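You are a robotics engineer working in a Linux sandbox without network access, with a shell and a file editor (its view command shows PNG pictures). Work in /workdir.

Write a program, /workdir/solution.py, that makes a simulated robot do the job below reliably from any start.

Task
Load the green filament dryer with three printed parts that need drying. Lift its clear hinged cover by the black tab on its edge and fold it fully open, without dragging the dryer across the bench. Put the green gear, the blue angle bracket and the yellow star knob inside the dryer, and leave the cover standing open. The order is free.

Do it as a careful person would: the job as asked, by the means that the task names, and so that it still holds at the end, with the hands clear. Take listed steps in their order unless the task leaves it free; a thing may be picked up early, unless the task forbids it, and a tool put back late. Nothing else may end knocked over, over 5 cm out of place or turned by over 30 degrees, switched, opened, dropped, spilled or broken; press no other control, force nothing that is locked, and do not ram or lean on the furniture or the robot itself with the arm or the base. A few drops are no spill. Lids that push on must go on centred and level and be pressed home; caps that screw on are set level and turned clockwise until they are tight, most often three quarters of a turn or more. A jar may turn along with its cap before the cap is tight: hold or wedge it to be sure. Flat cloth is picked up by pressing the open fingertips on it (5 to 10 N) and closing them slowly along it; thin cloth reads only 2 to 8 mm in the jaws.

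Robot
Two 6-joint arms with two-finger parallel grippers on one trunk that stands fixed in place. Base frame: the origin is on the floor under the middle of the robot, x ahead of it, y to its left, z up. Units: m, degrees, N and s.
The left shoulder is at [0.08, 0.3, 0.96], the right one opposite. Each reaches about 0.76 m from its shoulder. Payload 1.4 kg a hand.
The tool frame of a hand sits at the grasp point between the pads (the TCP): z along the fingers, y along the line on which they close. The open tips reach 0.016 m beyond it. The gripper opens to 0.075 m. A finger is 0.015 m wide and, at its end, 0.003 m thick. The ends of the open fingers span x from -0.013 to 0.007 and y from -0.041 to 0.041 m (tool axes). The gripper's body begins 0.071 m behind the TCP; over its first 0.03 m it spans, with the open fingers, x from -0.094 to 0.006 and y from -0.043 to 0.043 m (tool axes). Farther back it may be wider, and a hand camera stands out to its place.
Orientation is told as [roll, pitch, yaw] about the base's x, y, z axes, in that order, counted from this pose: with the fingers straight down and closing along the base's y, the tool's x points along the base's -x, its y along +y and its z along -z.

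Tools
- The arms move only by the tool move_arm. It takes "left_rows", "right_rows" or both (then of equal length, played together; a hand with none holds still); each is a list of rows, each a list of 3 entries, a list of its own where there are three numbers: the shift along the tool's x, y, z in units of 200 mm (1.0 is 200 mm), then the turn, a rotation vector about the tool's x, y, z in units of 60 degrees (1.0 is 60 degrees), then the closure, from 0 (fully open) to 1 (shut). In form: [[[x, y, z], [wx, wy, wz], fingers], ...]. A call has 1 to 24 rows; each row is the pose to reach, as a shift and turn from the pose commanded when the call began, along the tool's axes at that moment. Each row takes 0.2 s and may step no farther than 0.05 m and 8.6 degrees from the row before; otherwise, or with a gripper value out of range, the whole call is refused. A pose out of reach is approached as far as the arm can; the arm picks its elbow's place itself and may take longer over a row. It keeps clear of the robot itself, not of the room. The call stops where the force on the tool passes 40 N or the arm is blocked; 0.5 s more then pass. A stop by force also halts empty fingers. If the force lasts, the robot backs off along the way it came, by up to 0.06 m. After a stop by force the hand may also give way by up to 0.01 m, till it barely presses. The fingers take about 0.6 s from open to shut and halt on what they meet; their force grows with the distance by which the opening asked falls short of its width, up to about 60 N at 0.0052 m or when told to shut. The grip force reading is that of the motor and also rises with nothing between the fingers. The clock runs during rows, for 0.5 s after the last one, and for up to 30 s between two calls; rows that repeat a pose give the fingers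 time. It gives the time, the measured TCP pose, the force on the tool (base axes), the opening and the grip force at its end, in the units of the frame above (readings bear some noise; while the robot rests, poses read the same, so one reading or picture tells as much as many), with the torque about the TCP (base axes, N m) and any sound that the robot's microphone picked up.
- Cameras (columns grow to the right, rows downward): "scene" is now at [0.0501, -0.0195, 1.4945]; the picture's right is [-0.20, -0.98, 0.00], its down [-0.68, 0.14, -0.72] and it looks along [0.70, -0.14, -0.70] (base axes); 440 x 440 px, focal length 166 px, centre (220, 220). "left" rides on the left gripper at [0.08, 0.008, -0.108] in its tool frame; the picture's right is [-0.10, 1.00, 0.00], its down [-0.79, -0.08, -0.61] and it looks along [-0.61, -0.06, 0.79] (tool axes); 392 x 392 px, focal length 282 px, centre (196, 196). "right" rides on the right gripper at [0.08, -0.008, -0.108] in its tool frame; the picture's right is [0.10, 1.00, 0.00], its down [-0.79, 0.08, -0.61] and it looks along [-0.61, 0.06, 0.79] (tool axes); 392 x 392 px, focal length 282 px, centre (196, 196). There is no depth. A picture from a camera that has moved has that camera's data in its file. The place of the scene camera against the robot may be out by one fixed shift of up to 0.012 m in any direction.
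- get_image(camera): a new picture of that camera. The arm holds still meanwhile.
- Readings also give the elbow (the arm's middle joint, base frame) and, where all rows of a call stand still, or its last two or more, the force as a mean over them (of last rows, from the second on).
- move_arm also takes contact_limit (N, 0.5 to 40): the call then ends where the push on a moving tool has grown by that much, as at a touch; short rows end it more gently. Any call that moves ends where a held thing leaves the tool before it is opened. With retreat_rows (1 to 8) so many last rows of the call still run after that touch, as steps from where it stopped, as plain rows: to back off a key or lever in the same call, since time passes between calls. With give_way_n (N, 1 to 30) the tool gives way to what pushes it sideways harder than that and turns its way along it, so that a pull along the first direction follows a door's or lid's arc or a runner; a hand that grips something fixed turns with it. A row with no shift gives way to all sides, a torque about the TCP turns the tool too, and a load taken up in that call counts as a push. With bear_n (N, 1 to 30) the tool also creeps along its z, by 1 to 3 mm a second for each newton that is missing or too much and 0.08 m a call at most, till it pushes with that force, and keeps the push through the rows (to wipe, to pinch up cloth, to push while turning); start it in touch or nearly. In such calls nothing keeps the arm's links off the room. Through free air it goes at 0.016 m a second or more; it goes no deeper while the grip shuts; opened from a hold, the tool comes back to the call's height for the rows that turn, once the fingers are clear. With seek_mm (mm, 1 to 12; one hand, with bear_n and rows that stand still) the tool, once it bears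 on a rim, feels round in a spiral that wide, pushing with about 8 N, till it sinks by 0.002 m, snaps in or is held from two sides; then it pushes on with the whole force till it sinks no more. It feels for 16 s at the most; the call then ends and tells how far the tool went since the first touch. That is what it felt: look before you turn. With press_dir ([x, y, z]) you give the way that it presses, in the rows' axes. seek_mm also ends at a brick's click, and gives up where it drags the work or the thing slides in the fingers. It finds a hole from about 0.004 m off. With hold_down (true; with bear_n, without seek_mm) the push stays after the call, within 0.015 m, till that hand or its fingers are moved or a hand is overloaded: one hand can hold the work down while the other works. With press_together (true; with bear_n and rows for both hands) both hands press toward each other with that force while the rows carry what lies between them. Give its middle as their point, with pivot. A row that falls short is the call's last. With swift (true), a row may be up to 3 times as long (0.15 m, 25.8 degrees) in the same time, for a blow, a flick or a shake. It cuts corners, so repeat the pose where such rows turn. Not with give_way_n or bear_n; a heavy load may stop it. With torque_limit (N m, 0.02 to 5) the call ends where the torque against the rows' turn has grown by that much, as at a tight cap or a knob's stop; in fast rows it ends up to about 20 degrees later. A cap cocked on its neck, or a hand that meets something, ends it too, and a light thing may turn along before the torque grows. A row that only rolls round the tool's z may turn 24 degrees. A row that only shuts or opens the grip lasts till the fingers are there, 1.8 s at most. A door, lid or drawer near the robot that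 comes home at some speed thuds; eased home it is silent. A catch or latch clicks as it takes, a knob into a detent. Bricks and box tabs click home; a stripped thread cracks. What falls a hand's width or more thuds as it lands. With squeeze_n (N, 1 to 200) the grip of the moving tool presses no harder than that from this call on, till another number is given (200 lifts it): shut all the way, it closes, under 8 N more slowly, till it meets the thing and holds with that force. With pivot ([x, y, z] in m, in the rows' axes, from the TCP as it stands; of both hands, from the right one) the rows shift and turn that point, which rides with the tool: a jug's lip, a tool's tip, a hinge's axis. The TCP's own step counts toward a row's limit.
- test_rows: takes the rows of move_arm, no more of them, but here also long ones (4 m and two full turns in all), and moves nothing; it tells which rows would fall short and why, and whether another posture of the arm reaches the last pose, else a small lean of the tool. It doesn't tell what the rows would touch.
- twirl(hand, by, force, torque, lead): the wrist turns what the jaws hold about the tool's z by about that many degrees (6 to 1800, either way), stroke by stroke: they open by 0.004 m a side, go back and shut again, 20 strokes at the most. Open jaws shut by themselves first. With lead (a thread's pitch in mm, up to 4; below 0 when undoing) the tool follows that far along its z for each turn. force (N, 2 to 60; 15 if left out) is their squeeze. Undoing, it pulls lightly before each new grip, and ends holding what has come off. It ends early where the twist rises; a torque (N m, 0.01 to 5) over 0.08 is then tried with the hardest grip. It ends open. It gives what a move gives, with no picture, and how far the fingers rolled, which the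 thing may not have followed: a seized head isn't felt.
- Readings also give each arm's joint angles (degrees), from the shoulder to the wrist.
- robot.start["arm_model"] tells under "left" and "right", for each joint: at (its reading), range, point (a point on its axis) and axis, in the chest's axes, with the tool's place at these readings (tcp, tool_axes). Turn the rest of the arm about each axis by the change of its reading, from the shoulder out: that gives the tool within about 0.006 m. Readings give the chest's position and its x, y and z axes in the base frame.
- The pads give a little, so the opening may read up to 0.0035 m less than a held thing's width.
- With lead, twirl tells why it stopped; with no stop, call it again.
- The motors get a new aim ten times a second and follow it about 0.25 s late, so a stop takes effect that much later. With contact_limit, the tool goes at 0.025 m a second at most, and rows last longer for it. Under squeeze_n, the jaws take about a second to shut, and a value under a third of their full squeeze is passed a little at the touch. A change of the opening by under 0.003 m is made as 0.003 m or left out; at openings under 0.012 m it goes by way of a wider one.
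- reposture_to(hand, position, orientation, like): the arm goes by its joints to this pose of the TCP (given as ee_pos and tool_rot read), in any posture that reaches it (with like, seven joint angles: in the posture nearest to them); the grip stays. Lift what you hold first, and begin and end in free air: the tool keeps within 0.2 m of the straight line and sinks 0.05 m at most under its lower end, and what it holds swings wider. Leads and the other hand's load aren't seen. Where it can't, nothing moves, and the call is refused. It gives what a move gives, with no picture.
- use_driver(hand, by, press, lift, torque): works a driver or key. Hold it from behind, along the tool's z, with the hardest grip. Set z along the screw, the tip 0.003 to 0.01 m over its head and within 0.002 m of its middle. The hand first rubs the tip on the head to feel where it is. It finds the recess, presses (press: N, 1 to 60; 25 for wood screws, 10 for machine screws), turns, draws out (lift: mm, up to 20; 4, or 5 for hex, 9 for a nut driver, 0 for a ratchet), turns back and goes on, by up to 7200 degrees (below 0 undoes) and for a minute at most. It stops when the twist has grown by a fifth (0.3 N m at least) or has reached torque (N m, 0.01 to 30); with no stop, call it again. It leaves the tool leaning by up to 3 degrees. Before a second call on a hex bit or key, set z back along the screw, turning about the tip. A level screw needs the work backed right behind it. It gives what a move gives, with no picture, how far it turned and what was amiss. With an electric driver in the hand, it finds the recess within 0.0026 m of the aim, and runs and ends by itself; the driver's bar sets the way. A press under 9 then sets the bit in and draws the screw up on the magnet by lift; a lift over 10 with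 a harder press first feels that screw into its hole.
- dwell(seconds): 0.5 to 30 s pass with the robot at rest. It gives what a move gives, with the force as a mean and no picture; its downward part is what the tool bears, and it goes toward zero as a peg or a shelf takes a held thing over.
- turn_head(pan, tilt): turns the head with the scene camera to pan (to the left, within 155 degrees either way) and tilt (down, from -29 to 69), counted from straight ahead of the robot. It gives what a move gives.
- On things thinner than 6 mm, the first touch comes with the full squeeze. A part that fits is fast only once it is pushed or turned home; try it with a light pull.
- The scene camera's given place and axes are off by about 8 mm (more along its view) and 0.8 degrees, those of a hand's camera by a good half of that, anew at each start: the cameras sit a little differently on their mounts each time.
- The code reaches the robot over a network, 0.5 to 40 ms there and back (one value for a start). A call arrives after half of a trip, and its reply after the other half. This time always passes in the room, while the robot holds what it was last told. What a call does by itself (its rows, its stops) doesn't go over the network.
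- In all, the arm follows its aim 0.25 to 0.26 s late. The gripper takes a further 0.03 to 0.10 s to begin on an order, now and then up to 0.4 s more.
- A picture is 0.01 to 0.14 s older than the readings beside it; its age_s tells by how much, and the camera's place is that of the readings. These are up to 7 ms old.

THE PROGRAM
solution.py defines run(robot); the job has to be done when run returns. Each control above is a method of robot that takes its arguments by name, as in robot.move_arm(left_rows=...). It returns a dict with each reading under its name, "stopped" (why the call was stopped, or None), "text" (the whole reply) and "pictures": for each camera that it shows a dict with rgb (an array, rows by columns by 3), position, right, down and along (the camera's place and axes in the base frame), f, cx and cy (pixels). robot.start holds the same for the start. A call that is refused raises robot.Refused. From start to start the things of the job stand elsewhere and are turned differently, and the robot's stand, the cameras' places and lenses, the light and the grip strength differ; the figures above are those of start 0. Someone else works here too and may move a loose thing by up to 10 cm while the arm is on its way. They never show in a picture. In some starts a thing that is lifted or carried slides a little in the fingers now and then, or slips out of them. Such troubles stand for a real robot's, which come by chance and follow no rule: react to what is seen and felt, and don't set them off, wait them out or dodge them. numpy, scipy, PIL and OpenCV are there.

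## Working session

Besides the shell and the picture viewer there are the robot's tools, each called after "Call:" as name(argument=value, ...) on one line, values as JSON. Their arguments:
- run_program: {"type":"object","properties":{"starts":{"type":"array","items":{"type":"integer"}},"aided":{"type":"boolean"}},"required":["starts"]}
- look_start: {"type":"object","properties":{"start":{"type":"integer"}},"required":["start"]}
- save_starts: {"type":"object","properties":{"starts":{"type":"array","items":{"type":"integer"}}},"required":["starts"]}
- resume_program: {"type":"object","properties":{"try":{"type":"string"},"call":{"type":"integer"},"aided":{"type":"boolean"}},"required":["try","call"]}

Start 0 reads:
clock: 0.0
left_ee_pos: [0.3064, 0.3027, 0.8849]
left_tool_rot: [0.5, -0.3, 0.1]
left_wrist_force: [0.1, 1.0, 0.1]
left_moment: [0.0, 0.01, -0.02]
left_finger_gap: 0.075
left_grasp_force: 0.1
left_joint angles: [-0.3, 7.8, 0.0, 118.3, 53.6, 90.5, -0.2]
left_elbow: [0.1159, 0.3, 1.222]
right_ee_pos: [0.3062, -0.3021, 0.8842]
right_tool_rot: [-0.4, -0.1, 0.0]
right_wrist_force: [-1.0, -0.5, -0.4]
right_moment: [-0.02, -0.01, -0.01]
right_finger_gap: 0.075
right_grasp_force: 0.1
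right_joint angles: [-0.2, 8.0, 0.0, 118.4, 53.5, 90.4, -0.2]
right_elbow: [0.1172, -0.2999, 1.221]
chest position: [-0.0001, -0.0, 0.9599]
chest axes: [[1.0, 0.0, 0.0], [0.0, 1.0, 0.0], [0.0, 0.0, 1.0]]
head pan, tilt: [-11.4, 44.2]
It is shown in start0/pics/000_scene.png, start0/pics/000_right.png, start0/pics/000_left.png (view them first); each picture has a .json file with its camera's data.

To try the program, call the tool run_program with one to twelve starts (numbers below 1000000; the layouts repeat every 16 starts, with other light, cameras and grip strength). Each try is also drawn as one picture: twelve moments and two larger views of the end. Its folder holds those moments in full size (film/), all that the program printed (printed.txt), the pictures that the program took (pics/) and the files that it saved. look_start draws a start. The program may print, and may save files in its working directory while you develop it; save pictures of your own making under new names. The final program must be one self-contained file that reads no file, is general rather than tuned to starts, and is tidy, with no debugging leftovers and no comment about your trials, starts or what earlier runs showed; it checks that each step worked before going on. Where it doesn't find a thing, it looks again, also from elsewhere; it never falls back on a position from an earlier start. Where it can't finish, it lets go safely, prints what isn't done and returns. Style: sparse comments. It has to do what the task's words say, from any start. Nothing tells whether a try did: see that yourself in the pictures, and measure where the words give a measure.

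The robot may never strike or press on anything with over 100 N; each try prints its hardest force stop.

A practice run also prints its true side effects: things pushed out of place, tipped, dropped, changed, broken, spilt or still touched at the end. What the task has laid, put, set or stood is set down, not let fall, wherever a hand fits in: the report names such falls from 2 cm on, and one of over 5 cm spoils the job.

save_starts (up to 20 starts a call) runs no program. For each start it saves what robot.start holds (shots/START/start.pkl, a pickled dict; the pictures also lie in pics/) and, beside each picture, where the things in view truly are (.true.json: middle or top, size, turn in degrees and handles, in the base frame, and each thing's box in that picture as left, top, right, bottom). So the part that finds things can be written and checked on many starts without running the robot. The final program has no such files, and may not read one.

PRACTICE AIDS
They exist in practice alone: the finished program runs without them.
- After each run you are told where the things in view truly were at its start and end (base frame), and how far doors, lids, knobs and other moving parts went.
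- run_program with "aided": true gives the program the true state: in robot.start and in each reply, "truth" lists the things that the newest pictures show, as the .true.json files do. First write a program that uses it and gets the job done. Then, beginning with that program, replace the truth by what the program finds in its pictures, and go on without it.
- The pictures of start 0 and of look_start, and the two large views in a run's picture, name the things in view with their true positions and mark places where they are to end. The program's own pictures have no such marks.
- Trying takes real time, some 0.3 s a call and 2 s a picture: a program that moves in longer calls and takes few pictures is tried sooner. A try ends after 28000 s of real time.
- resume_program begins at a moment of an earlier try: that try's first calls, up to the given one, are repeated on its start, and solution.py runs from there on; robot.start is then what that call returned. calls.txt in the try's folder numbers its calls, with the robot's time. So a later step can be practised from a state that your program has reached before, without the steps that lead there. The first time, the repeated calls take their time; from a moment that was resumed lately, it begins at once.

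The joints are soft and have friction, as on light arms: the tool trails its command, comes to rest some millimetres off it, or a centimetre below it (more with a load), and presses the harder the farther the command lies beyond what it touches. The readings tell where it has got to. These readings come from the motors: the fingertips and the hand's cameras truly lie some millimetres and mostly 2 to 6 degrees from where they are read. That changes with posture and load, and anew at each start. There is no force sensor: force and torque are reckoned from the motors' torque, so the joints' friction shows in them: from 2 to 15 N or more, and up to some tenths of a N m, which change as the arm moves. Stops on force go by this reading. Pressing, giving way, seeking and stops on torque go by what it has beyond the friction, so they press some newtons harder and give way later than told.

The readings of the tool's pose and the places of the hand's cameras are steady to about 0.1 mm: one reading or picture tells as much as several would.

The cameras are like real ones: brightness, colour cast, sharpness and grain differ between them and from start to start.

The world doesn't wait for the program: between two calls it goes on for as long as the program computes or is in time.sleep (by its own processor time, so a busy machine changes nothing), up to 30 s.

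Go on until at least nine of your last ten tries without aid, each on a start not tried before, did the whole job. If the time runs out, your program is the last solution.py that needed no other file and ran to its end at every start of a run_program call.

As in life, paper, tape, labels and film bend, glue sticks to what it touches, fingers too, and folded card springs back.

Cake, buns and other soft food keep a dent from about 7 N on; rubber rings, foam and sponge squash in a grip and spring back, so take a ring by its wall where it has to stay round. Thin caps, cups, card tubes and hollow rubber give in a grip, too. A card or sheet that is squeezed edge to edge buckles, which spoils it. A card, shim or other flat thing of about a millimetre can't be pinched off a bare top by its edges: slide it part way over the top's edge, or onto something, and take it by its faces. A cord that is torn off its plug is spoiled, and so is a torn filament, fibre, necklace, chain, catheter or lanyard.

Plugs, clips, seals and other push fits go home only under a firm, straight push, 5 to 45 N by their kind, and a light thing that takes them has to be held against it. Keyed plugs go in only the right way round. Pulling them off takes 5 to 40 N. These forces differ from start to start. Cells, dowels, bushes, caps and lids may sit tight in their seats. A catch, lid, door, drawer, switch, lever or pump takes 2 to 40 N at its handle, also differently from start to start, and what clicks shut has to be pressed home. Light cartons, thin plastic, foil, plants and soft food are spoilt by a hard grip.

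```bash
cd /workdir; ls -laR . | head -50; cat start0/pics/*.json; python3 -V; nproc; free -g
```

```text
.:
total 16
drwxr-xr-x  4 agent agent 4096 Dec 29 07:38 .
drwxr-xr-x 22 root  root  4096 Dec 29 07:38 ..
drwxr-xr-x  2 agent agent 4096 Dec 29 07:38 pics
drwxr-xr-x  3 agent agent 4096 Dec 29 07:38 start0

./pics:
total 8
drwxr-xr-x 2 agent agent 4096 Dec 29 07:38 .
drwxr-xr-x 4 agent agent 4096 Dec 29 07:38 ..

./start0:
total 12
drwxr-xr-x 3 agent agent 4096 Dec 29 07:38 .
drwxr-xr-x 4 agent agent 4096 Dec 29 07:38 ..
drwxr-xr-x 2 agent agent 4096 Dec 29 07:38 pics

./start0/pics:
total 740
drwxr-xr-x 2 agent agent   4096 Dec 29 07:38 .
drwxr-xr-x 3 agent agent   4096 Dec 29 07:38 ..
-rw-r--r-- 1 agent agent    199 Jan  1  1970 000_left.json
-rw-r--r-- 1 agent agent 198016 Jan  1  1970 000_left.png
-rw-r--r-- 1 agent agent    198 Jan  1  1970 000_right.json
-rw-r--r-- 1 agent agent 224106 Jan  1  1970 000_right.png
-rw-r--r-- 1 agent agent    197 Jan  1  1970 000_scene.json
-rw-r--r-- 1 agent agent 308036 Jan  1  1970 000_scene.png
{"position": [0.2258, 0.3083, 0.9926], "right": [0.0963, 0.9953, 0.0087], "down": [0.7831, -0.0812, 0.6166], "along": [0.6145, -0.0526, -0.7871], "f": 281.5, "cx": 196.0, "cy": 196.0, "age_s": 0.035}{"position": [0.2253, -0.3093, 0.9914], "right": [-0.0976, 0.9951, -0.0088], "down": [0.7847, 0.0824, 0.6144], "along": [0.6122, 0.053, -0.789], "f": 281.5, "cx": 196.0, "cy": 196.0, "age_s": 0.034}{"position": [0.0501, -0.0195, 1.4945], "right": [-0.198, -0.9802, 0.0], "down": [-0.6829, 0.138, -0.7173], "along": [0.7031, -0.1421, -0.6967], "f": 165.6, "cx": 220.0, "cy": 220.0, "age_s": 0.05}Python 3.13.15
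2
               total        used        free      shared  buff/cache   available
Mem:               3           0           3           0           0           3
Swap:              0           0           0
```

View /workdir/start0/pics/000_scene.png

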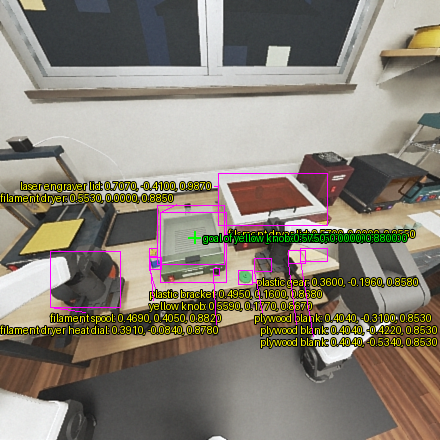

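View /workdir/start0/pics/000_right.png

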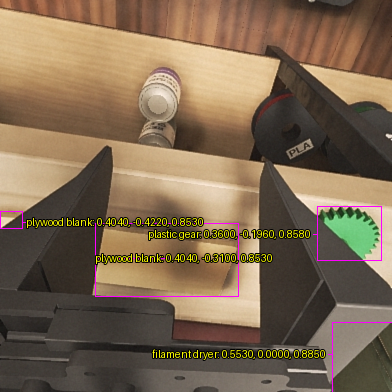

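View /workdir/start0/pics/000_left.png

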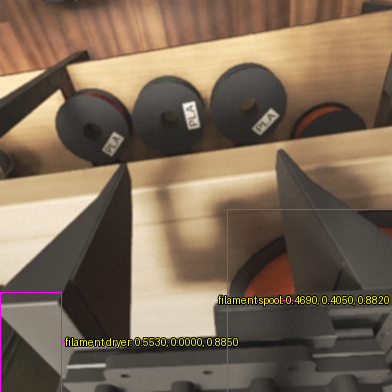

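Call:
save_starts(starts=[0,1,2,3,4,5,6,7,8,9,10,11,12,13,14,15])

```text
shots/0: start.pkl, pics/000_scene.true.json, pics/000_right.true.json, pics/000_left.true.json
shots/1: start.pkl, pics/000_scene.true.json, pics/000_right.true.json, pics/000_left.true.json
shots/2: start.pkl, pics/000_scene.true.json, pics/000_right.true.json, pics/000_left.true.json
shots/3: start.pkl, pics/000_scene.true.json, pics/000_right.true.json, pics/000_left.true.json
shots/4: start.pkl, pics/000_scene.true.json, pics/000_right.true.json, pics/000_left.true.json
shots/5: start.pkl, pics/000_scene.true.json, pics/000_right.true.json, pics/000_left.true.json
shots/6: start.pkl, pics/000_scene.true.json, pics/000_right.true.json, pics/000_left.true.json
shots/7: start.pkl, pics/000_scene.true.json, pics/000_right.true.json, pics/000_left.true.json
shots/8: start.pkl, pics/000_scene.true.json, pics/000_right.true.json, pics/000_left.true.json
shots/9: start.pkl, pics/000_scene.true.json, pics/000_right.true.json, pics/000_left.true.json
shots/10: start.pkl, pics/000_scene.true.json, pics/000_right.true.json, pics/000_left.true.json
shots/11: start.pkl, pics/000_scene.true.json, pics/000_right.true.json, pics/000_left.true.json
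shots/12: start.pkl, pics/000_scene.true.json, pics/000_right.true.json, pics/000_left.true.json
shots/13: start.pkl, pics/000_scene.true.json, pics/000_right.true.json, pics/000_left.true.json
shots/14: start.pkl, pics/000_scene.true.json, pics/000_right.true.json, pics/000_left.true.json
shots/15: start.pkl, pics/000_scene.true.json, pics/000_right.true.json, pics/000_left.true.json
```

Call:
look_start(start=1)

```text
clock: 0.0
left_ee_pos: [0.3981, 0.2992, 0.885]
left_tool_rot: [0.3, -0.3, -0.5]
left_wrist_force: [-0.3, -0.1, 0.3]
left_moment: [-0.01, 0.0, -0.03]
left_finger_gap: 0.075
left_grasp_force: 0.1
left_joint angles: [0.3, 26.7, 0.0, 93.3, 59.7, 90.3, -0.2]
left_elbow: [0.1979, 0.299, 1.1959]
right_ee_pos: [0.3063, -0.3019, 0.8843]
right_tool_rot: [-0.3, -0.1, 0.0]
right_wrist_force: [-0.4, 0.7, -0.3]
right_moment: [0.01, 0.03, 0.02]
right_finger_gap: 0.075
right_grasp_force: 0.0
right_joint angles: [-0.2, 8.0, 0.0, 118.3, 53.5, 90.3, -0.2]
right_elbow: [0.1171, -0.3, 1.2208]
chest position: [-0.0001, -0.0001, 0.96]
chest axes: [[1.0, 0.0, 0.0], [0.0, 1.0, 0.0], [0.0, 0.0, 1.0]]
head pan, tilt: [3.7, 44.4]
pictures: runs/002_start1/pics/000_scene.png, runs/002_start1/pics/000_right.png, runs/002_start1/pics/000_left.png
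```

```bash
cd /workdir; ls -R shots/0 runs; cat shots/0/pics/000_scene.true.json; echo; cat shots/1/pics/000_scene.true.json; python3 -c "
import pickle
d=pickle.load(open('shots/0/start.pkl','rb'))
for k,v in d.items():
    if k=='pictures':
        for c,p in v.items(): print(c,{a:(b if a!='rgb' else b.shape) for a,b in p.items()})
    else: print(k,':',v)
"
```

```text
runs:
002_start1

runs/002_start1:
pics

runs/002_start1/pics:
000_left.json
000_left.png
000_right.json
000_right.png
000_scene.json
000_scene.png

shots/0:
pics
start.pkl

shots/0/pics:
000_left.json
000_left.png
000_left.true.json
000_right.json
000_right.png
000_right.true.json
000_scene.json
000_scene.png
000_scene.true.json
{"time_s": 0.0, "things": [{"name": "filament dryer lid", "centre": [0.57, 0.0, 0.955], "handles": [[0.43, 0.0, 0.934]], "moves": "turns", "axis": [0.0, 1.0, 0.0], "pivot": [0.706, 0.0, 0.921], "now": -0.0, "shut_open": [0.0, 98.0], "box": [157, 205, 224, 264]}, {"name": "plastic gear", "centre": [0.36, -0.196, 0.858], "size": [0.056, 0.056, 0.016], "yaw": 153.0, "tilt": 0, "foot_top_z": [0.85, 0.866], "box": [238, 270, 252, 284]}, {"name": "filament dryer well", "top": [0.575, 0.0, 0.88], "size": [0.224, 0.236], "yaw": -90.0}, {"name": "plastic bracket", "centre": [0.495, 0.16, 0.868], "size": [0.036, 0.036, 0.036], "yaw": 10.0, "tilt": 0, "foot_top_z": [0.85, 0.886], "box": [149, 257, 161, 269]}, {"name": "yellow knob", "centre": [0.559, 0.177, 0.867], "size": [0.034, 0.035, 0.035], "yaw": -5.0, "tilt": 0, "foot_top_z": [0.85, 0.885], "box": [149, 248, 157, 256]}, {"name": "filament dryer", "centre": [0.553, 0.0, 0.885], "size": [0.25, 0.305, 0.07], "yaw": -90.0, "tilt": 0, "foot_top_z": [0.85, 0.92], "box": [160, 212, 226, 282]}, {"name": "plywood blank", "centre": [0.404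, -0.31, 0.853], "size": [0.1, 0.06, 0.006], "yaw": -91.0, "tilt": 0, "foot_top_z": [0.85, 0.856], "box": [254, 258, 271, 271]}, {"name": "plywood blank", "centre": [0.404, -0.422, 0.853], "size": [0.1, 0.06, 0.006], "yaw": -87.0, "tilt": 0, "foot_top_z": [0.85, 0.856], "box": [288, 250, 305, 263]}, {"name": "filament spool", "centre": [0.469, 0.405, 0.882], "size": [0.196, 0.196, 0.064], "yaw": 157.0, "tilt": 0, "foot_top_z": [0.85, 0.914], "box": [50, 251, 120, 307]}, {"name": "filament dryer heat dial", "centre": [0.391, -0.084, 0.878], "handles": [[0.386, -0.084, 0.878]], "moves": "turns", "axis": [1.0, 0.0, 0.0], "pivot": [0.4, -0.084, 0.878], "now": 0.0, "shut_open": [0.0, 120.0], "box": [213, 268, 219, 275]}, {"name": "plywood blank", "centre": [0.404, -0.534, 0.853], "size": [0.1, 0.06, 0.006], "yaw": -93.0, "tilt": 0, "foot_top_z": [0.85, 0.856], "box": [300, 248, 327, 261]}, {"name": "laser engraver lid", "centre": [0.707, -0.41, 0.987], "handles": [[0.544, -0.41, 1.023]], "moves": "turns", "axis": [0.0, 1.0, 0.0], "pivot": [0.89, -0.41, 0.981], "now": 0.0, "shut_open": [0.0, 88.0], "box": [218, 173, 327, 225]}]}
{"time_s": 0.0, "things": [{"name": "filament dryer lid", "centre": [0.57, 0.05, 0.955], "handles": [[0.43, 0.05, 0.934]], "moves": "turns", "axis": [0.0, 1.0, 0.0], "pivot": [0.706, 0.05, 0.921], "now": -0.0, "shut_open": [0.0, 98.0], "box": [171, 191, 253, 259]}, {"name": "plastic gear", "centre": [0.455, -0.146, 0.858], "size": [0.056, 0.056, 0.016], "yaw": -150.0, "tilt": 0, "foot_top_z": [0.85, 0.866], "box": [262, 258, 280, 274]}, {"name": "filament dryer well", "top": [0.575, 0.05, 0.88], "size": [0.224, 0.236], "yaw": -90.0}, {"name": "plastic bracket", "centre": [0.497, 0.227, 0.868], "size": [0.036, 0.036, 0.036], "yaw": 94.0, "tilt": 0, "foot_top_z":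 [0.85, 0.886], "box": [157, 247, 171, 255]}, {"name": "yellow knob", "centre": [0.596, 0.216, 0.867], "size": [0.034, 0.035, 0.035], "yaw": 33.0, "tilt": 0, "foot_top_z": [0.85, 0.885], "box": [169, 224, 178, 234]}, {"name": "filament dryer", "centre": [0.553, 0.05, 0.885], "size": [0.25, 0.305, 0.07], "yaw": -90.0, "tilt": 0, "foot_top_z": [0.85, 0.92], "box": [171, 200, 252, 279]}, {"name": "plywood blank", "centre": [0.404, -0.26, 0.853], "size": [0.1, 0.06, 0.006], "yaw": -91.0, "tilt": 0, "foot_top_z": [0.85, 0.856], "box": [291, 272, 327, 292]}, {"name": "plywood blank", "centre": [0.404, -0.372, 0.853], "size": [0.1, 0.06, 0.006], "yaw": -87.0, "tilt": 0, "foot_top_z": [0.85, 0.856]}, {"name": "filament dryer switch", "centre": [0.394, 0.14, 0.882], "handles": [[0.391, 0.14, 0.872]], "moves": "turns", "axis": [0.0, -1.0, 0.0], "pivot": [0.396, 0.14, 0.882], "now": -7.0, "shut_open": [-7.0, 7.0], "box": [180, 269, 186, 276]}, {"name": "filament spool", "centre": [0.469, 0.455, 0.882], "size": [0.196, 0.196, 0.064], "yaw": 157.0, "tilt": 0, "foot_top_z": [0.85, 0.914], "box": [71, 222, 127, 280]}, {"name": "plywood blank", "centre": [0.404, -0.484, 0.853], "size": [0.1, 0.06, 0.006], "yaw": -93.0, "tilt": 0, "foot_top_z": [0.85, 0.856], "box": [361, 275, 402, 297]}, {"name": "laser engraver switch", "centre": [0.478, -0.18, 0.905], "handles": [[0.475, -0.18, 0.895]], "moves": "turns", "axis": [0.0, -1.0, 0.0], "pivot": [0.48, -0.18, 0.905], "now": -7.0, "shut_open": [-7.0, 7.0], "box": [280, 248, 286, 255]}, {"name": "laser engraver start key", "centre": [0.481, -0.42, 0.905], "handles": [[0.479, -0.42, 0.905]], "moves": "slides", "axis": [1.0, 0.0, 0.0], "now": -0.0, "shut_open": [0.0, 0.002]}, {"name": "filament dryer heat dial", "centre": [0.391, -0.034, 0.878],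 "handles": [[0.386, -0.034, 0.878]], "moves": "turns", "axis": [1.0, 0.0, 0.0], "pivot": [0.4, -0.034, 0.878], "now": 0.0, "shut_open": [0.0, 120.0], "box": [234, 273, 242, 282]}, {"name": "laser engraver lid", "centre": [0.707, -0.36, 0.987], "handles": [[0.544, -0.36, 1.023]], "moves": "turns", "axis": [0.0, 1.0, 0.0], "pivot": [0.89, -0.36, 0.981], "now": 0.0, "shut_open": [0.0, 88.0], "box": [264, 162, 417, 230]}, {"name": "filament printer bed", "centre": [0.679, 0.63, 0.928], "moves": "slides", "axis": [-1.0, 0.0, 0.0], "now": 0.0, "shut_open": [-0.085, 0.015], "box": [43, 183, 105, 205]}]}stopped : None
text : clock: 0.0
left_ee_pos: [0.3064, 0.3027, 0.8849]
left_tool_rot: [0.5, -0.3, 0.1]
left_wrist_force: [0.1, 1.0, 0.1]
left_moment: [0.0, 0.01, -0.02]
left_finger_gap: 0.075
left_grasp_force: 0.1
left_joint angles: [-0.3, 7.8, 0.0, 118.3, 53.6, 90.5, -0.2]
left_elbow: [0.1159, 0.3, 1.222]
right_ee_pos: [0.3062, -0.3021, 0.8842]
right_tool_rot: [-0.4, -0.1, 0.0]
right_wrist_force: [-1.0, -0.5, -0.4]
right_moment: [-0.02, -0.01, -0.01]
right_finger_gap: 0.075
right_grasp_force: 0.1
right_joint angles: [-0.2, 8.0, 0.0, 118.4, 53.5, 90.4, -0.2]
right_elbow: [0.1172, -0.2999, 1.221]
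chest position: [-0.0001, -0.0, 0.9599]
chest axes: [[1.0, 0.0, 0.0], [0.0, 1.0, 0.0], [0.0, 0.0, 1.0]]
head pan, tilt: [-11.4, 44.2]
clock : 0.0
left_ee_pos : [0.3064, 0.3027, 0.8849]
left_tool_rot : [0.5, -0.3, 0.1]
left_wrist_force : [0.1, 1.0, 0.1]
left_moment : [0.0, 0.01, -0.02]
left_finger_gap : 0.075
left_grasp_force : 0.1
left_joint angles : [-0.3, 7.8, 0.0, 118.3, 53.6, 90.5, -0.2]
left_elbow : [0.1159, 0.3, 1.222]
right_ee_pos : [0.3062, -0.3021, 0.8842]
right_tool_rot : [-0.4, -0.1, 0.0]
right_wrist_force : [-1.0, -0.5, -0.4]
right_moment : [-0.02, -0.01, -0.01]
right_finger_gap : 0.075
right_grasp_force : 0.1
right_joint angles : [-0.2, 8.0, 0.0, 118.4, 53.5, 90.4, -0.2]
right_elbow : [0.1172, -0.2999, 1.221]
chest position : [-0.0001, -0.0, 0.9599]
chest axes : [[1.0, 0.0, 0.0], [0.0, 1.0, 0.0], [0.0, 0.0, 1.0]]
head pan, tilt : [-11.4, 44.2]
scene {'position': array([ 0.0501, -0.0195,  1.4945]), 'right': array([-0.198 , -0.9802,  0.    ]), 'down': array([-0.6829,  0.138 , -0.7173]), 'along': array([ 0.7031, -0.1421, -0.6967]), 'f': 165.6, 'cx': 220.0, 'cy': 220.0, 'age_s': 0.05, 'rgb': (440, 440, 3)}
right {'position': array([ 0.2253, -0.3093,  0.9914]), 'right': array([-0.0976,  0.9951, -0.0088]), 'down': array([0.7847, 0.0824, 0.6144]), 'along': array([ 0.6122,  0.053 , -0.789 ]), 'f': 281.5, 'cx': 196.0, 'cy': 196.0, 'age_s': 0.034, 'rgb': (392, 392, 3)}
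left {'position': array([0.2258, 0.3083, 0.9926]), 'right': array([0.0963, 0.9953, 0.0087]), 'down': array([ 0.7831, -0.0812,  0.6166]), 'along': array([ 0.6145, -0.0526, -0.7871]), 'f': 281.5, 'cx': 196.0, 'cy': 196.0, 'age_s': 0.035, 'rgb': (392, 392, 3)}
arm_model : {'left': {'at': [-0.25, 7.83, 0.0, 118.3, 53.57, 90.51, -0.17], 'range': [[-148.0, 173.0], [-88.0, 118.0], [0.0, 0.0], [2.0, 175.0], [-88.0, 88.0], [2.0, 178.0], [-118.0, 118.0]], 'point': [[0.06, 0.3, -0.0409], [0.08, 0.3001, 0.0], [0.08, 0.3001, 0.0], [0.116, 0.3002, 0.2615], [0.3492, 0.3013, 0.1655], [0.3891, 0.3015, 0.0917], [0.3498, 0.3016, 0.0562]], 'axis': [[0.0, 0.0, -1.0], [-0.0044, 1.0, 0.0], [0.0, 0.0, 0.0], [-0.0044, 1.0, 0.0], [-0.0044, 1.0, 0.0], [1.0, 0.0044, 0.0052], [-0.0051, -0.009, 0.9999]], 'slides': [False, False, False, False, False, False, False], 'tcp': [0.3065, 0.3027, -0.075], 'tool_axes': [[-1.0, -0.0015, -0.0052], [-0.0015, 1.0, 0.009], [0.0051, 0.009, -0.9999]]}, 'right': {'at': [-0.21, 7.99, 0.0, 118.37, 53.49, 90.44, -0.24], 'range': [[-148.0, 173.0], [-88.0, 118.0], [0.0, 0.0], [2.0, 175.0], [-88.0, 88.0], [2.0, 178.0], [-118.0, 118.0]], 'point': [[0.06, -0.3, -0.0409], [0.08, -0.3, 0.0], [0.08, -0.3, 0.0], [0.1167, -0.3002, 0.2614], [0.3496, -0.301, 0.1645], [0.3893, -0.3012, 0.0906], [0.3499, -0.3013, 0.0552]], 'axis': [[0.0, 0.0, 1.0], [0.0036, 1.0, 0.0], [0.0, 0.0, 0.0], [0.0036, 1.0, 0.0], [0.0036, 1.0, 0.0], [-1.0, 0.0036, -0.0026], [0.0025, -0.0077, -1.0]], 'slides': [False, False, False, False, False, False, False], 'tcp': [0.3062, -0.3024, -0.0759], 'tool_axes': [[-1.0, -0.0006, -0.0025], [-0.0006, 1.0, -0.0077], [0.0025, -0.0077, -1.0]]}}
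```

View /workdir/runs/002_start1/pics/000_scene.png

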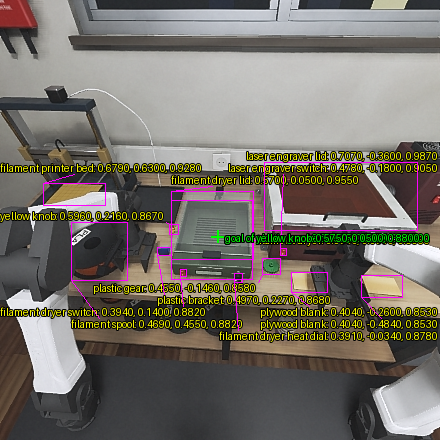

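```bash
cd /workdir; cat > tab.py <<'E'
import json,pickle,sys,glob
for s in range(16):
    T={}
    for c in ('scene','left','right'):
        for t in json.load(open(f'shots/{s}/pics/000_{c}.true.json'))['things']:
            T.setdefault(t['name'],t)
    d=pickle.load(open(f'shots/{s}/start.pkl','rb'))
    print('---',s,'L',d['left_ee_pos'],'R',d['right_ee_pos'],'head',d['head pan, tilt'],'f',[round(p['f']) for p in d['pictures'].values()],d['chest position'], d['pictures']['scene']['position'])
    for n in ('filament dryer','filament dryer lid','filament dryer well','plastic gear','plastic bracket','yellow knob','filament spool','laser engraver lid'):
        t=T.get(n)
        if t: print('  ',n,{k:v for k,v in t.items() if k not in('name','box','moves','tilt')})
        else: print('  ',n,'NOT SEEN')
    print('   others',[n for n in T])
E
python3 tab.py
python3 -c "
from PIL import Image
W=Image.new('RGB',(1760,1760))
for s in range(16):
    W.paste(Image.open(f'shots/{s}/pics/000_scene.png'),((s%4)*440,(s//4)*440))
W.save('pics/all_scene.png')
"
```

```text
--- 0 L [0.3064, 0.3027, 0.8849] R [0.3062, -0.3021, 0.8842] head [-11.4, 44.2] f [166, 282, 282] [-0.0001, -0.0, 0.9599] [ 0.0501 -0.0195  1.4945]
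   filament dryer {'centre': [0.553, 0.0, 0.885], 'size': [0.25, 0.305, 0.07], 'yaw': -90.0, 'foot_top_z': [0.85, 0.92]}
   filament dryer lid {'centre': [0.57, 0.0, 0.955], 'handles': [[0.43, 0.0, 0.934]], 'axis': [0.0, 1.0, 0.0], 'pivot': [0.706, 0.0, 0.921], 'now': -0.0, 'shut_open': [0.0, 98.0]}
   filament dryer well {'top': [0.575, 0.0, 0.88], 'size': [0.224, 0.236], 'yaw': -90.0}
   plastic gear {'centre': [0.36, -0.196, 0.858], 'size': [0.056, 0.056, 0.016], 'yaw': 153.0, 'foot_top_z': [0.85, 0.866]}
   plastic bracket {'centre': [0.495, 0.16, 0.868], 'size': [0.036, 0.036, 0.036], 'yaw': 10.0, 'foot_top_z': [0.85, 0.886]}
   yellow knob {'centre': [0.559, 0.177, 0.867], 'size': [0.034, 0.035, 0.035], 'yaw': -5.0, 'foot_top_z': [0.85, 0.885]}
   filament spool {'centre': [0.469, 0.405, 0.882], 'size': [0.196, 0.196, 0.064], 'yaw': 157.0, 'foot_top_z': [0.85, 0.914]}
   laser engraver lid {'centre': [0.707, -0.41, 0.987], 'handles': [[0.544, -0.41, 1.023]], 'axis': [0.0, 1.0, 0.0], 'pivot': [0.89, -0.41, 0.981], 'now': 0.0, 'shut_open': [0.0, 88.0]}
   others ['filament dryer lid', 'plastic gear', 'filament dryer well', 'plastic bracket', 'yellow knob', 'filament dryer', 'plywood blank', 'filament spool', 'filament dryer heat dial', 'laser engraver lid']
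--- 1 L [0.3981, 0.2992, 0.885] R [0.3063, -0.3019, 0.8843] head [3.7, 44.4] f [219, 282, 282] [-0.0001, -0.0001, 0.96] [0.0516 0.0063 1.4941]
   filament dryer {'centre': [0.553, 0.05, 0.885], 'size': [0.25, 0.305, 0.07], 'yaw': -90.0, 'foot_top_z': [0.85, 0.92]}
   filament dryer lid {'centre': [0.57, 0.05, 0.955], 'handles': [[0.43, 0.05, 0.934]], 'axis': [0.0, 1.0, 0.0], 'pivot': [0.706, 0.05, 0.921], 'now': -0.0, 'shut_open': [0.0, 98.0]}
   filament dryer well {'top': [0.575, 0.05, 0.88], 'size': [0.224, 0.236], 'yaw': -90.0}
   plastic gear {'centre': [0.455, -0.146, 0.858], 'size': [0.056, 0.056, 0.016], 'yaw': -150.0, 'foot_top_z': [0.85, 0.866]}
   plastic bracket {'centre': [0.497, 0.227, 0.868], 'size': [0.036, 0.036, 0.036], 'yaw': 94.0, 'foot_top_z': [0.85, 0.886]}
   yellow knob {'centre': [0.596, 0.216, 0.867], 'size': [0.034, 0.035, 0.035], 'yaw': 33.0, 'foot_top_z': [0.85, 0.885]}
   filament spool {'centre': [0.469, 0.455, 0.882], 'size': [0.196, 0.196, 0.064], 'yaw': 157.0, 'foot_top_z': [0.85, 0.914]}
   laser engraver lid {'centre': [0.707, -0.36, 0.987], 'handles': [[0.544, -0.36, 1.023]], 'axis': [0.0, 1.0, 0.0], 'pivot': [0.89, -0.36, 0.981], 'now': 0.0, 'shut_open': [0.0, 88.0]}
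   others ['filament dryer lid', 'plastic gear', 'filament dryer well', 'plastic bracket', 'yellow knob', 'filament dryer', 'plywood blank', 'filament dryer switch', 'filament spool', 'laser engraver switch', 'laser engraver start key', 'filament dryer heat dial', 'laser engraver lid', 'filament printer bed']
--- 2 L [0.3088, 0.3025, 0.8849] R [0.3069, -0.3026, 0.884] head [0.0, 47.3] f [180, 282, 282] [0.0, 0.0002, 0.96] [4.8600e-02 1.0000e-04 1.4893e+00]
   filament dryer {'centre': [0.551, -0.023, 0.885], 'size': [0.25, 0.305, 0.07], 'yaw': -88.0, 'foot_top_z': [0.85, 0.92]}
   filament dryer lid {'centre': [0.568, -0.023, 0.955], 'handles': [[0.428, -0.027, 0.934]], 'axis': [-0.03, 1.0, 0.0], 'pivot': [0.704, -0.019, 0.921], 'now': -0.0, 'shut_open': [0.0, 98.0]}
   filament dryer well {'top': [0.573, -0.023, 0.88], 'size': [0.224, 0.236], 'yaw': -88.0}
   plastic gear {'centre': [0.418, -0.224, 0.858], 'size': [0.056, 0.056, 0.016], 'yaw': -13.0, 'foot_top_z': [0.85, 0.866]}
   plastic bracket {'centre': [0.461, 0.177, 0.868], 'size': [0.036, 0.036, 0.036], 'yaw': -95.0, 'foot_top_z': [0.85, 0.886]}
   yellow knob {'centre': [0.523, 0.217, 0.867], 'size': [0.034, 0.035, 0.035], 'yaw': 154.0, 'foot_top_z': [0.85, 0.885]}
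   filament spool {'centre': [0.469, 0.405, 0.882], 'size': [0.196, 0.196, 0.064], 'yaw': 157.0, 'foot_top_z': [0.85, 0.914]}
   laser engraver lid {'centre': [0.707, -0.41, 0.987], 'handles': [[0.544, -0.41, 1.023]], 'axis': [0.0, 1.0, 0.0], 'pivot': [0.89, -0.41, 0.981], 'now': 0.0, 'shut_open': [0.0, 88.0]}
   others ['filament dryer lid', 'plastic gear', 'filament dryer well', 'plastic bracket', 'yellow knob', 'filament dryer', 'plywood blank', 'filament spool', 'filament dryer heat dial', 'laser engraver lid']
--- 3 L [0.309, 0.3005, 0.8858] R [0.3074, -0.301, 0.8843] head [-17.4, 41.9] f [197, 282, 282] [0.0001, 0.0001, 0.9601] [ 0.0498 -0.03    1.4984]
   filament dryer {'centre': [0.553, -0.05, 0.885], 'size': [0.25, 0.305, 0.07], 'yaw': -90.0, 'foot_top_z': [0.85, 0.92]}
   filament dryer lid {'centre': [0.57, -0.05, 0.955], 'handles': [[0.43, -0.05, 0.934]], 'axis': [0.0, 1.0, 0.0], 'pivot': [0.706, -0.05, 0.921], 'now': -0.0, 'shut_open': [0.0, 98.0]}
   filament dryer well {'top': [0.575, -0.05, 0.88], 'size': [0.224, 0.236], 'yaw': -90.0}
   plastic gear {'centre': [0.431, -0.27, 0.858], 'size': [0.056, 0.056, 0.016], 'yaw': 26.0, 'foot_top_z': [0.85, 0.866]}
   plastic bracket {'centre': [0.443, 0.12, 0.868], 'size': [0.036, 0.036, 0.036], 'yaw': -137.0, 'foot_top_z': [0.85, 0.886]}
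   yellow knob {'centre': [0.565, 0.122, 0.867], 'size': [0.034, 0.035, 0.035], 'yaw': -138.0, 'foot_top_z': [0.85, 0.885]}
   filament spool {'centre': [0.469, 0.355, 0.882], 'size': [0.196, 0.196, 0.064], 'yaw': 157.0, 'foot_top_z': [0.85, 0.914]}
   laser engraver lid {'centre': [0.707, -0.46, 0.987], 'handles': [[0.544, -0.46, 1.023]], 'axis': [0.0, 1.0, 0.0], 'pivot': [0.89, -0.46, 0.981], 'now': 0.0, 'shut_open': [0.0, 88.0]}
   others ['filament dryer lid', 'plastic gear', 'filament dryer well', 'plastic bracket', 'yellow knob', 'filament dryer', 'plywood blank', 'filament spool', 'filament dryer heat dial', 'filament dryer switch', 'filament printer bed', 'laser engraver lid']
--- 4 L [0.4832, 0.1965, 0.883] R [0.3072, -0.3027, 0.8842] head [-11.7, 44.3] f [183, 282, 282] [0.0001, 0.0002, 0.9601] [ 0.0499 -0.0198  1.4944]
   filament dryer {'centre': [0.503, -0.05, 0.885], 'size': [0.25, 0.305, 0.07], 'yaw': -90.0, 'foot_top_z': [0.85, 0.92]}
   filament dryer lid {'centre': [0.52, -0.05, 0.955], 'handles': [[0.38, -0.05, 0.934]], 'axis': [0.0, 1.0, 0.0], 'pivot': [0.656, -0.05, 0.921], 'now': -0.0, 'shut_open': [0.0, 98.0]}
   filament dryer well {'top': [0.525, -0.05, 0.88], 'size': [0.224, 0.236], 'yaw': -90.0}
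   plastic gear {'centre': [0.38, -0.25, 0.858], 'size': [0.056, 0.056, 0.016], 'yaw': -172.0, 'foot_top_z': [0.85, 0.866]}
   plastic bracket {'centre': [0.332, 0.12, 0.868], 'size': [0.036, 0.036, 0.036], 'yaw': -2.0, 'foot_top_z': [0.85, 0.886]}
   yellow knob {'centre': [0.542, 0.178, 0.867], 'size': [0.034, 0.035, 0.035], 'yaw': -144.0, 'foot_top_z': [0.85, 0.885]}
   filament spool {'centre': [0.419, 0.355, 0.882], 'size': [0.196, 0.196, 0.064], 'yaw': 157.0, 'foot_top_z': [0.85, 0.914]}
   laser engraver lid {'centre': [0.657, -0.46, 0.987], 'handles': [[0.494, -0.46, 1.023]], 'axis': [0.0, 1.0, 0.0], 'pivot': [0.84, -0.46, 0.981], 'now': 0.0, 'shut_open': [0.0, 88.0]}
   others ['filament dryer lid', 'plastic gear', 'filament dryer well', 'plastic bracket', 'yellow knob', 'filament dryer', 'plywood blank', 'laser engraver switch', 'filament spool', 'filament dryer heat dial', 'filament dryer switch', 'filament printer bed', 'filament dryer plug', 'laser engraver lid']
--- 5 L [0.3072, 0.2982, 0.8849] R [0.3056, -0.3015, 0.8841] head [3.2, 44.5] f [178, 282, 282] [0.0, 0.0, 0.9601] [0.0516 0.0056 1.4939]
   filament dryer {'centre': [0.538, -0.015, 0.885], 'size': [0.25, 0.305, 0.07], 'yaw': -93.0, 'foot_top_z': [0.85, 0.92]}
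   filament dryer lid {'centre': [0.555, -0.016, 0.955], 'handles': [[0.415, -0.008, 0.934]], 'axis': [0.05, 1.0, 0.0], 'pivot': [0.691, -0.023, 0.921], 'now': -0.0, 'shut_open': [0.0, 98.0]}
   filament dryer well {'top': [0.56, -0.016, 0.88], 'size': [0.224, 0.236], 'yaw': -93.0}
   plastic gear {'centre': [0.447, -0.203, 0.858], 'size': [0.056, 0.056, 0.016], 'yaw': -132.0, 'foot_top_z': [0.85, 0.866]}
   plastic bracket {'centre': [0.405, 0.154, 0.868], 'size': [0.036, 0.036, 0.036], 'yaw': 9.0, 'foot_top_z': [0.85, 0.886]}
   yellow knob {'centre': [0.574, 0.189, 0.867], 'size': [0.034, 0.035, 0.035], 'yaw': -166.0, 'foot_top_z': [0.85, 0.885]}
   filament spool {'centre': [0.469, 0.405, 0.882], 'size': [0.196, 0.196, 0.064], 'yaw': 157.0, 'foot_top_z': [0.85, 0.914]}
   laser engraver lid {'centre': [0.707, -0.41, 0.987], 'handles': [[0.544, -0.41, 1.023]], 'axis': [0.0, 1.0, 0.0], 'pivot': [0.89, -0.41, 0.981], 'now': 0.0, 'shut_open': [0.0, 88.0]}
   others ['filament dryer lid', 'plastic gear', 'filament dryer well', 'plastic bracket', 'yellow knob', 'filament dryer', 'plywood blank', 'filament spool', 'filament dryer heat dial', 'laser engraver lid']
--- 6 L [0.3065, 0.3005, 0.8841] R [0.3985, -0.3019, 0.8837] head [4.6, 47.1] f [202, 282, 282] [-0.0001, -0.0, 0.96] [0.0486 0.0077 1.4896]
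   filament dryer {'centre': [0.539, 0.001, 0.885], 'size': [0.25, 0.305, 0.07], 'yaw': -88.0, 'foot_top_z': [0.85, 0.92]}
   filament dryer lid {'centre': [0.556, 0.001, 0.955], 'handles': [[0.416, -0.003, 0.934]], 'axis': [-0.03, 1.0, 0.0], 'pivot': [0.692, 0.006, 0.921], 'now': -0.0, 'shut_open': [0.0, 98.0]}
   filament dryer well {'top': [0.561, 0.001, 0.88], 'size': [0.224, 0.236], 'yaw': -88.0}
   plastic gear {'centre': [0.434, -0.219, 0.858], 'size': [0.056, 0.056, 0.016], 'yaw': 23.0, 'foot_top_z': [0.85, 0.866]}
   plastic bracket {'centre': [0.415, 0.219, 0.868], 'size': [0.036, 0.036, 0.036], 'yaw': 157.0, 'foot_top_z': [0.85, 0.886]}
   yellow knob {'centre': [0.586, 0.17, 0.867], 'size': [0.034, 0.035, 0.035], 'yaw': -88.0, 'foot_top_z': [0.85, 0.885]}
   filament spool {'centre': [0.519, 0.405, 0.882], 'size': [0.196, 0.196, 0.064], 'yaw': 157.0, 'foot_top_z': [0.85, 0.914]}
   laser engraver lid {'centre': [0.757, -0.41, 0.987], 'handles': [[0.594, -0.41, 1.023]], 'axis': [0.0, 1.0, 0.0], 'pivot': [0.94, -0.41, 0.981], 'now': 0.0, 'shut_open': [0.0, 88.0]}
   others ['filament dryer lid', 'plastic gear', 'filament dryer well', 'plastic bracket', 'yellow knob', 'filament dryer', 'plywood blank', 'laser engraver start key', 'filament dryer heat dial', 'filament dryer switch', 'filament spool', 'laser engraver stop key', 'laser engraver lid']Traceback (most recent call last):
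  File "/workdir/tab.py", line 8, in <module>
    print('---',s,'L',d['left_ee_pos'],'R',d['right_ee_pos'],'head',d['head pan, tilt'],'f',[round(p['f']) for p in d['pictures'].values()],d['chest position'], d['pictures']['scene']['position'])
                                                                    ~^^^^^^^^^^^^^^^^^^
KeyError: 'head pan, tilt'
```

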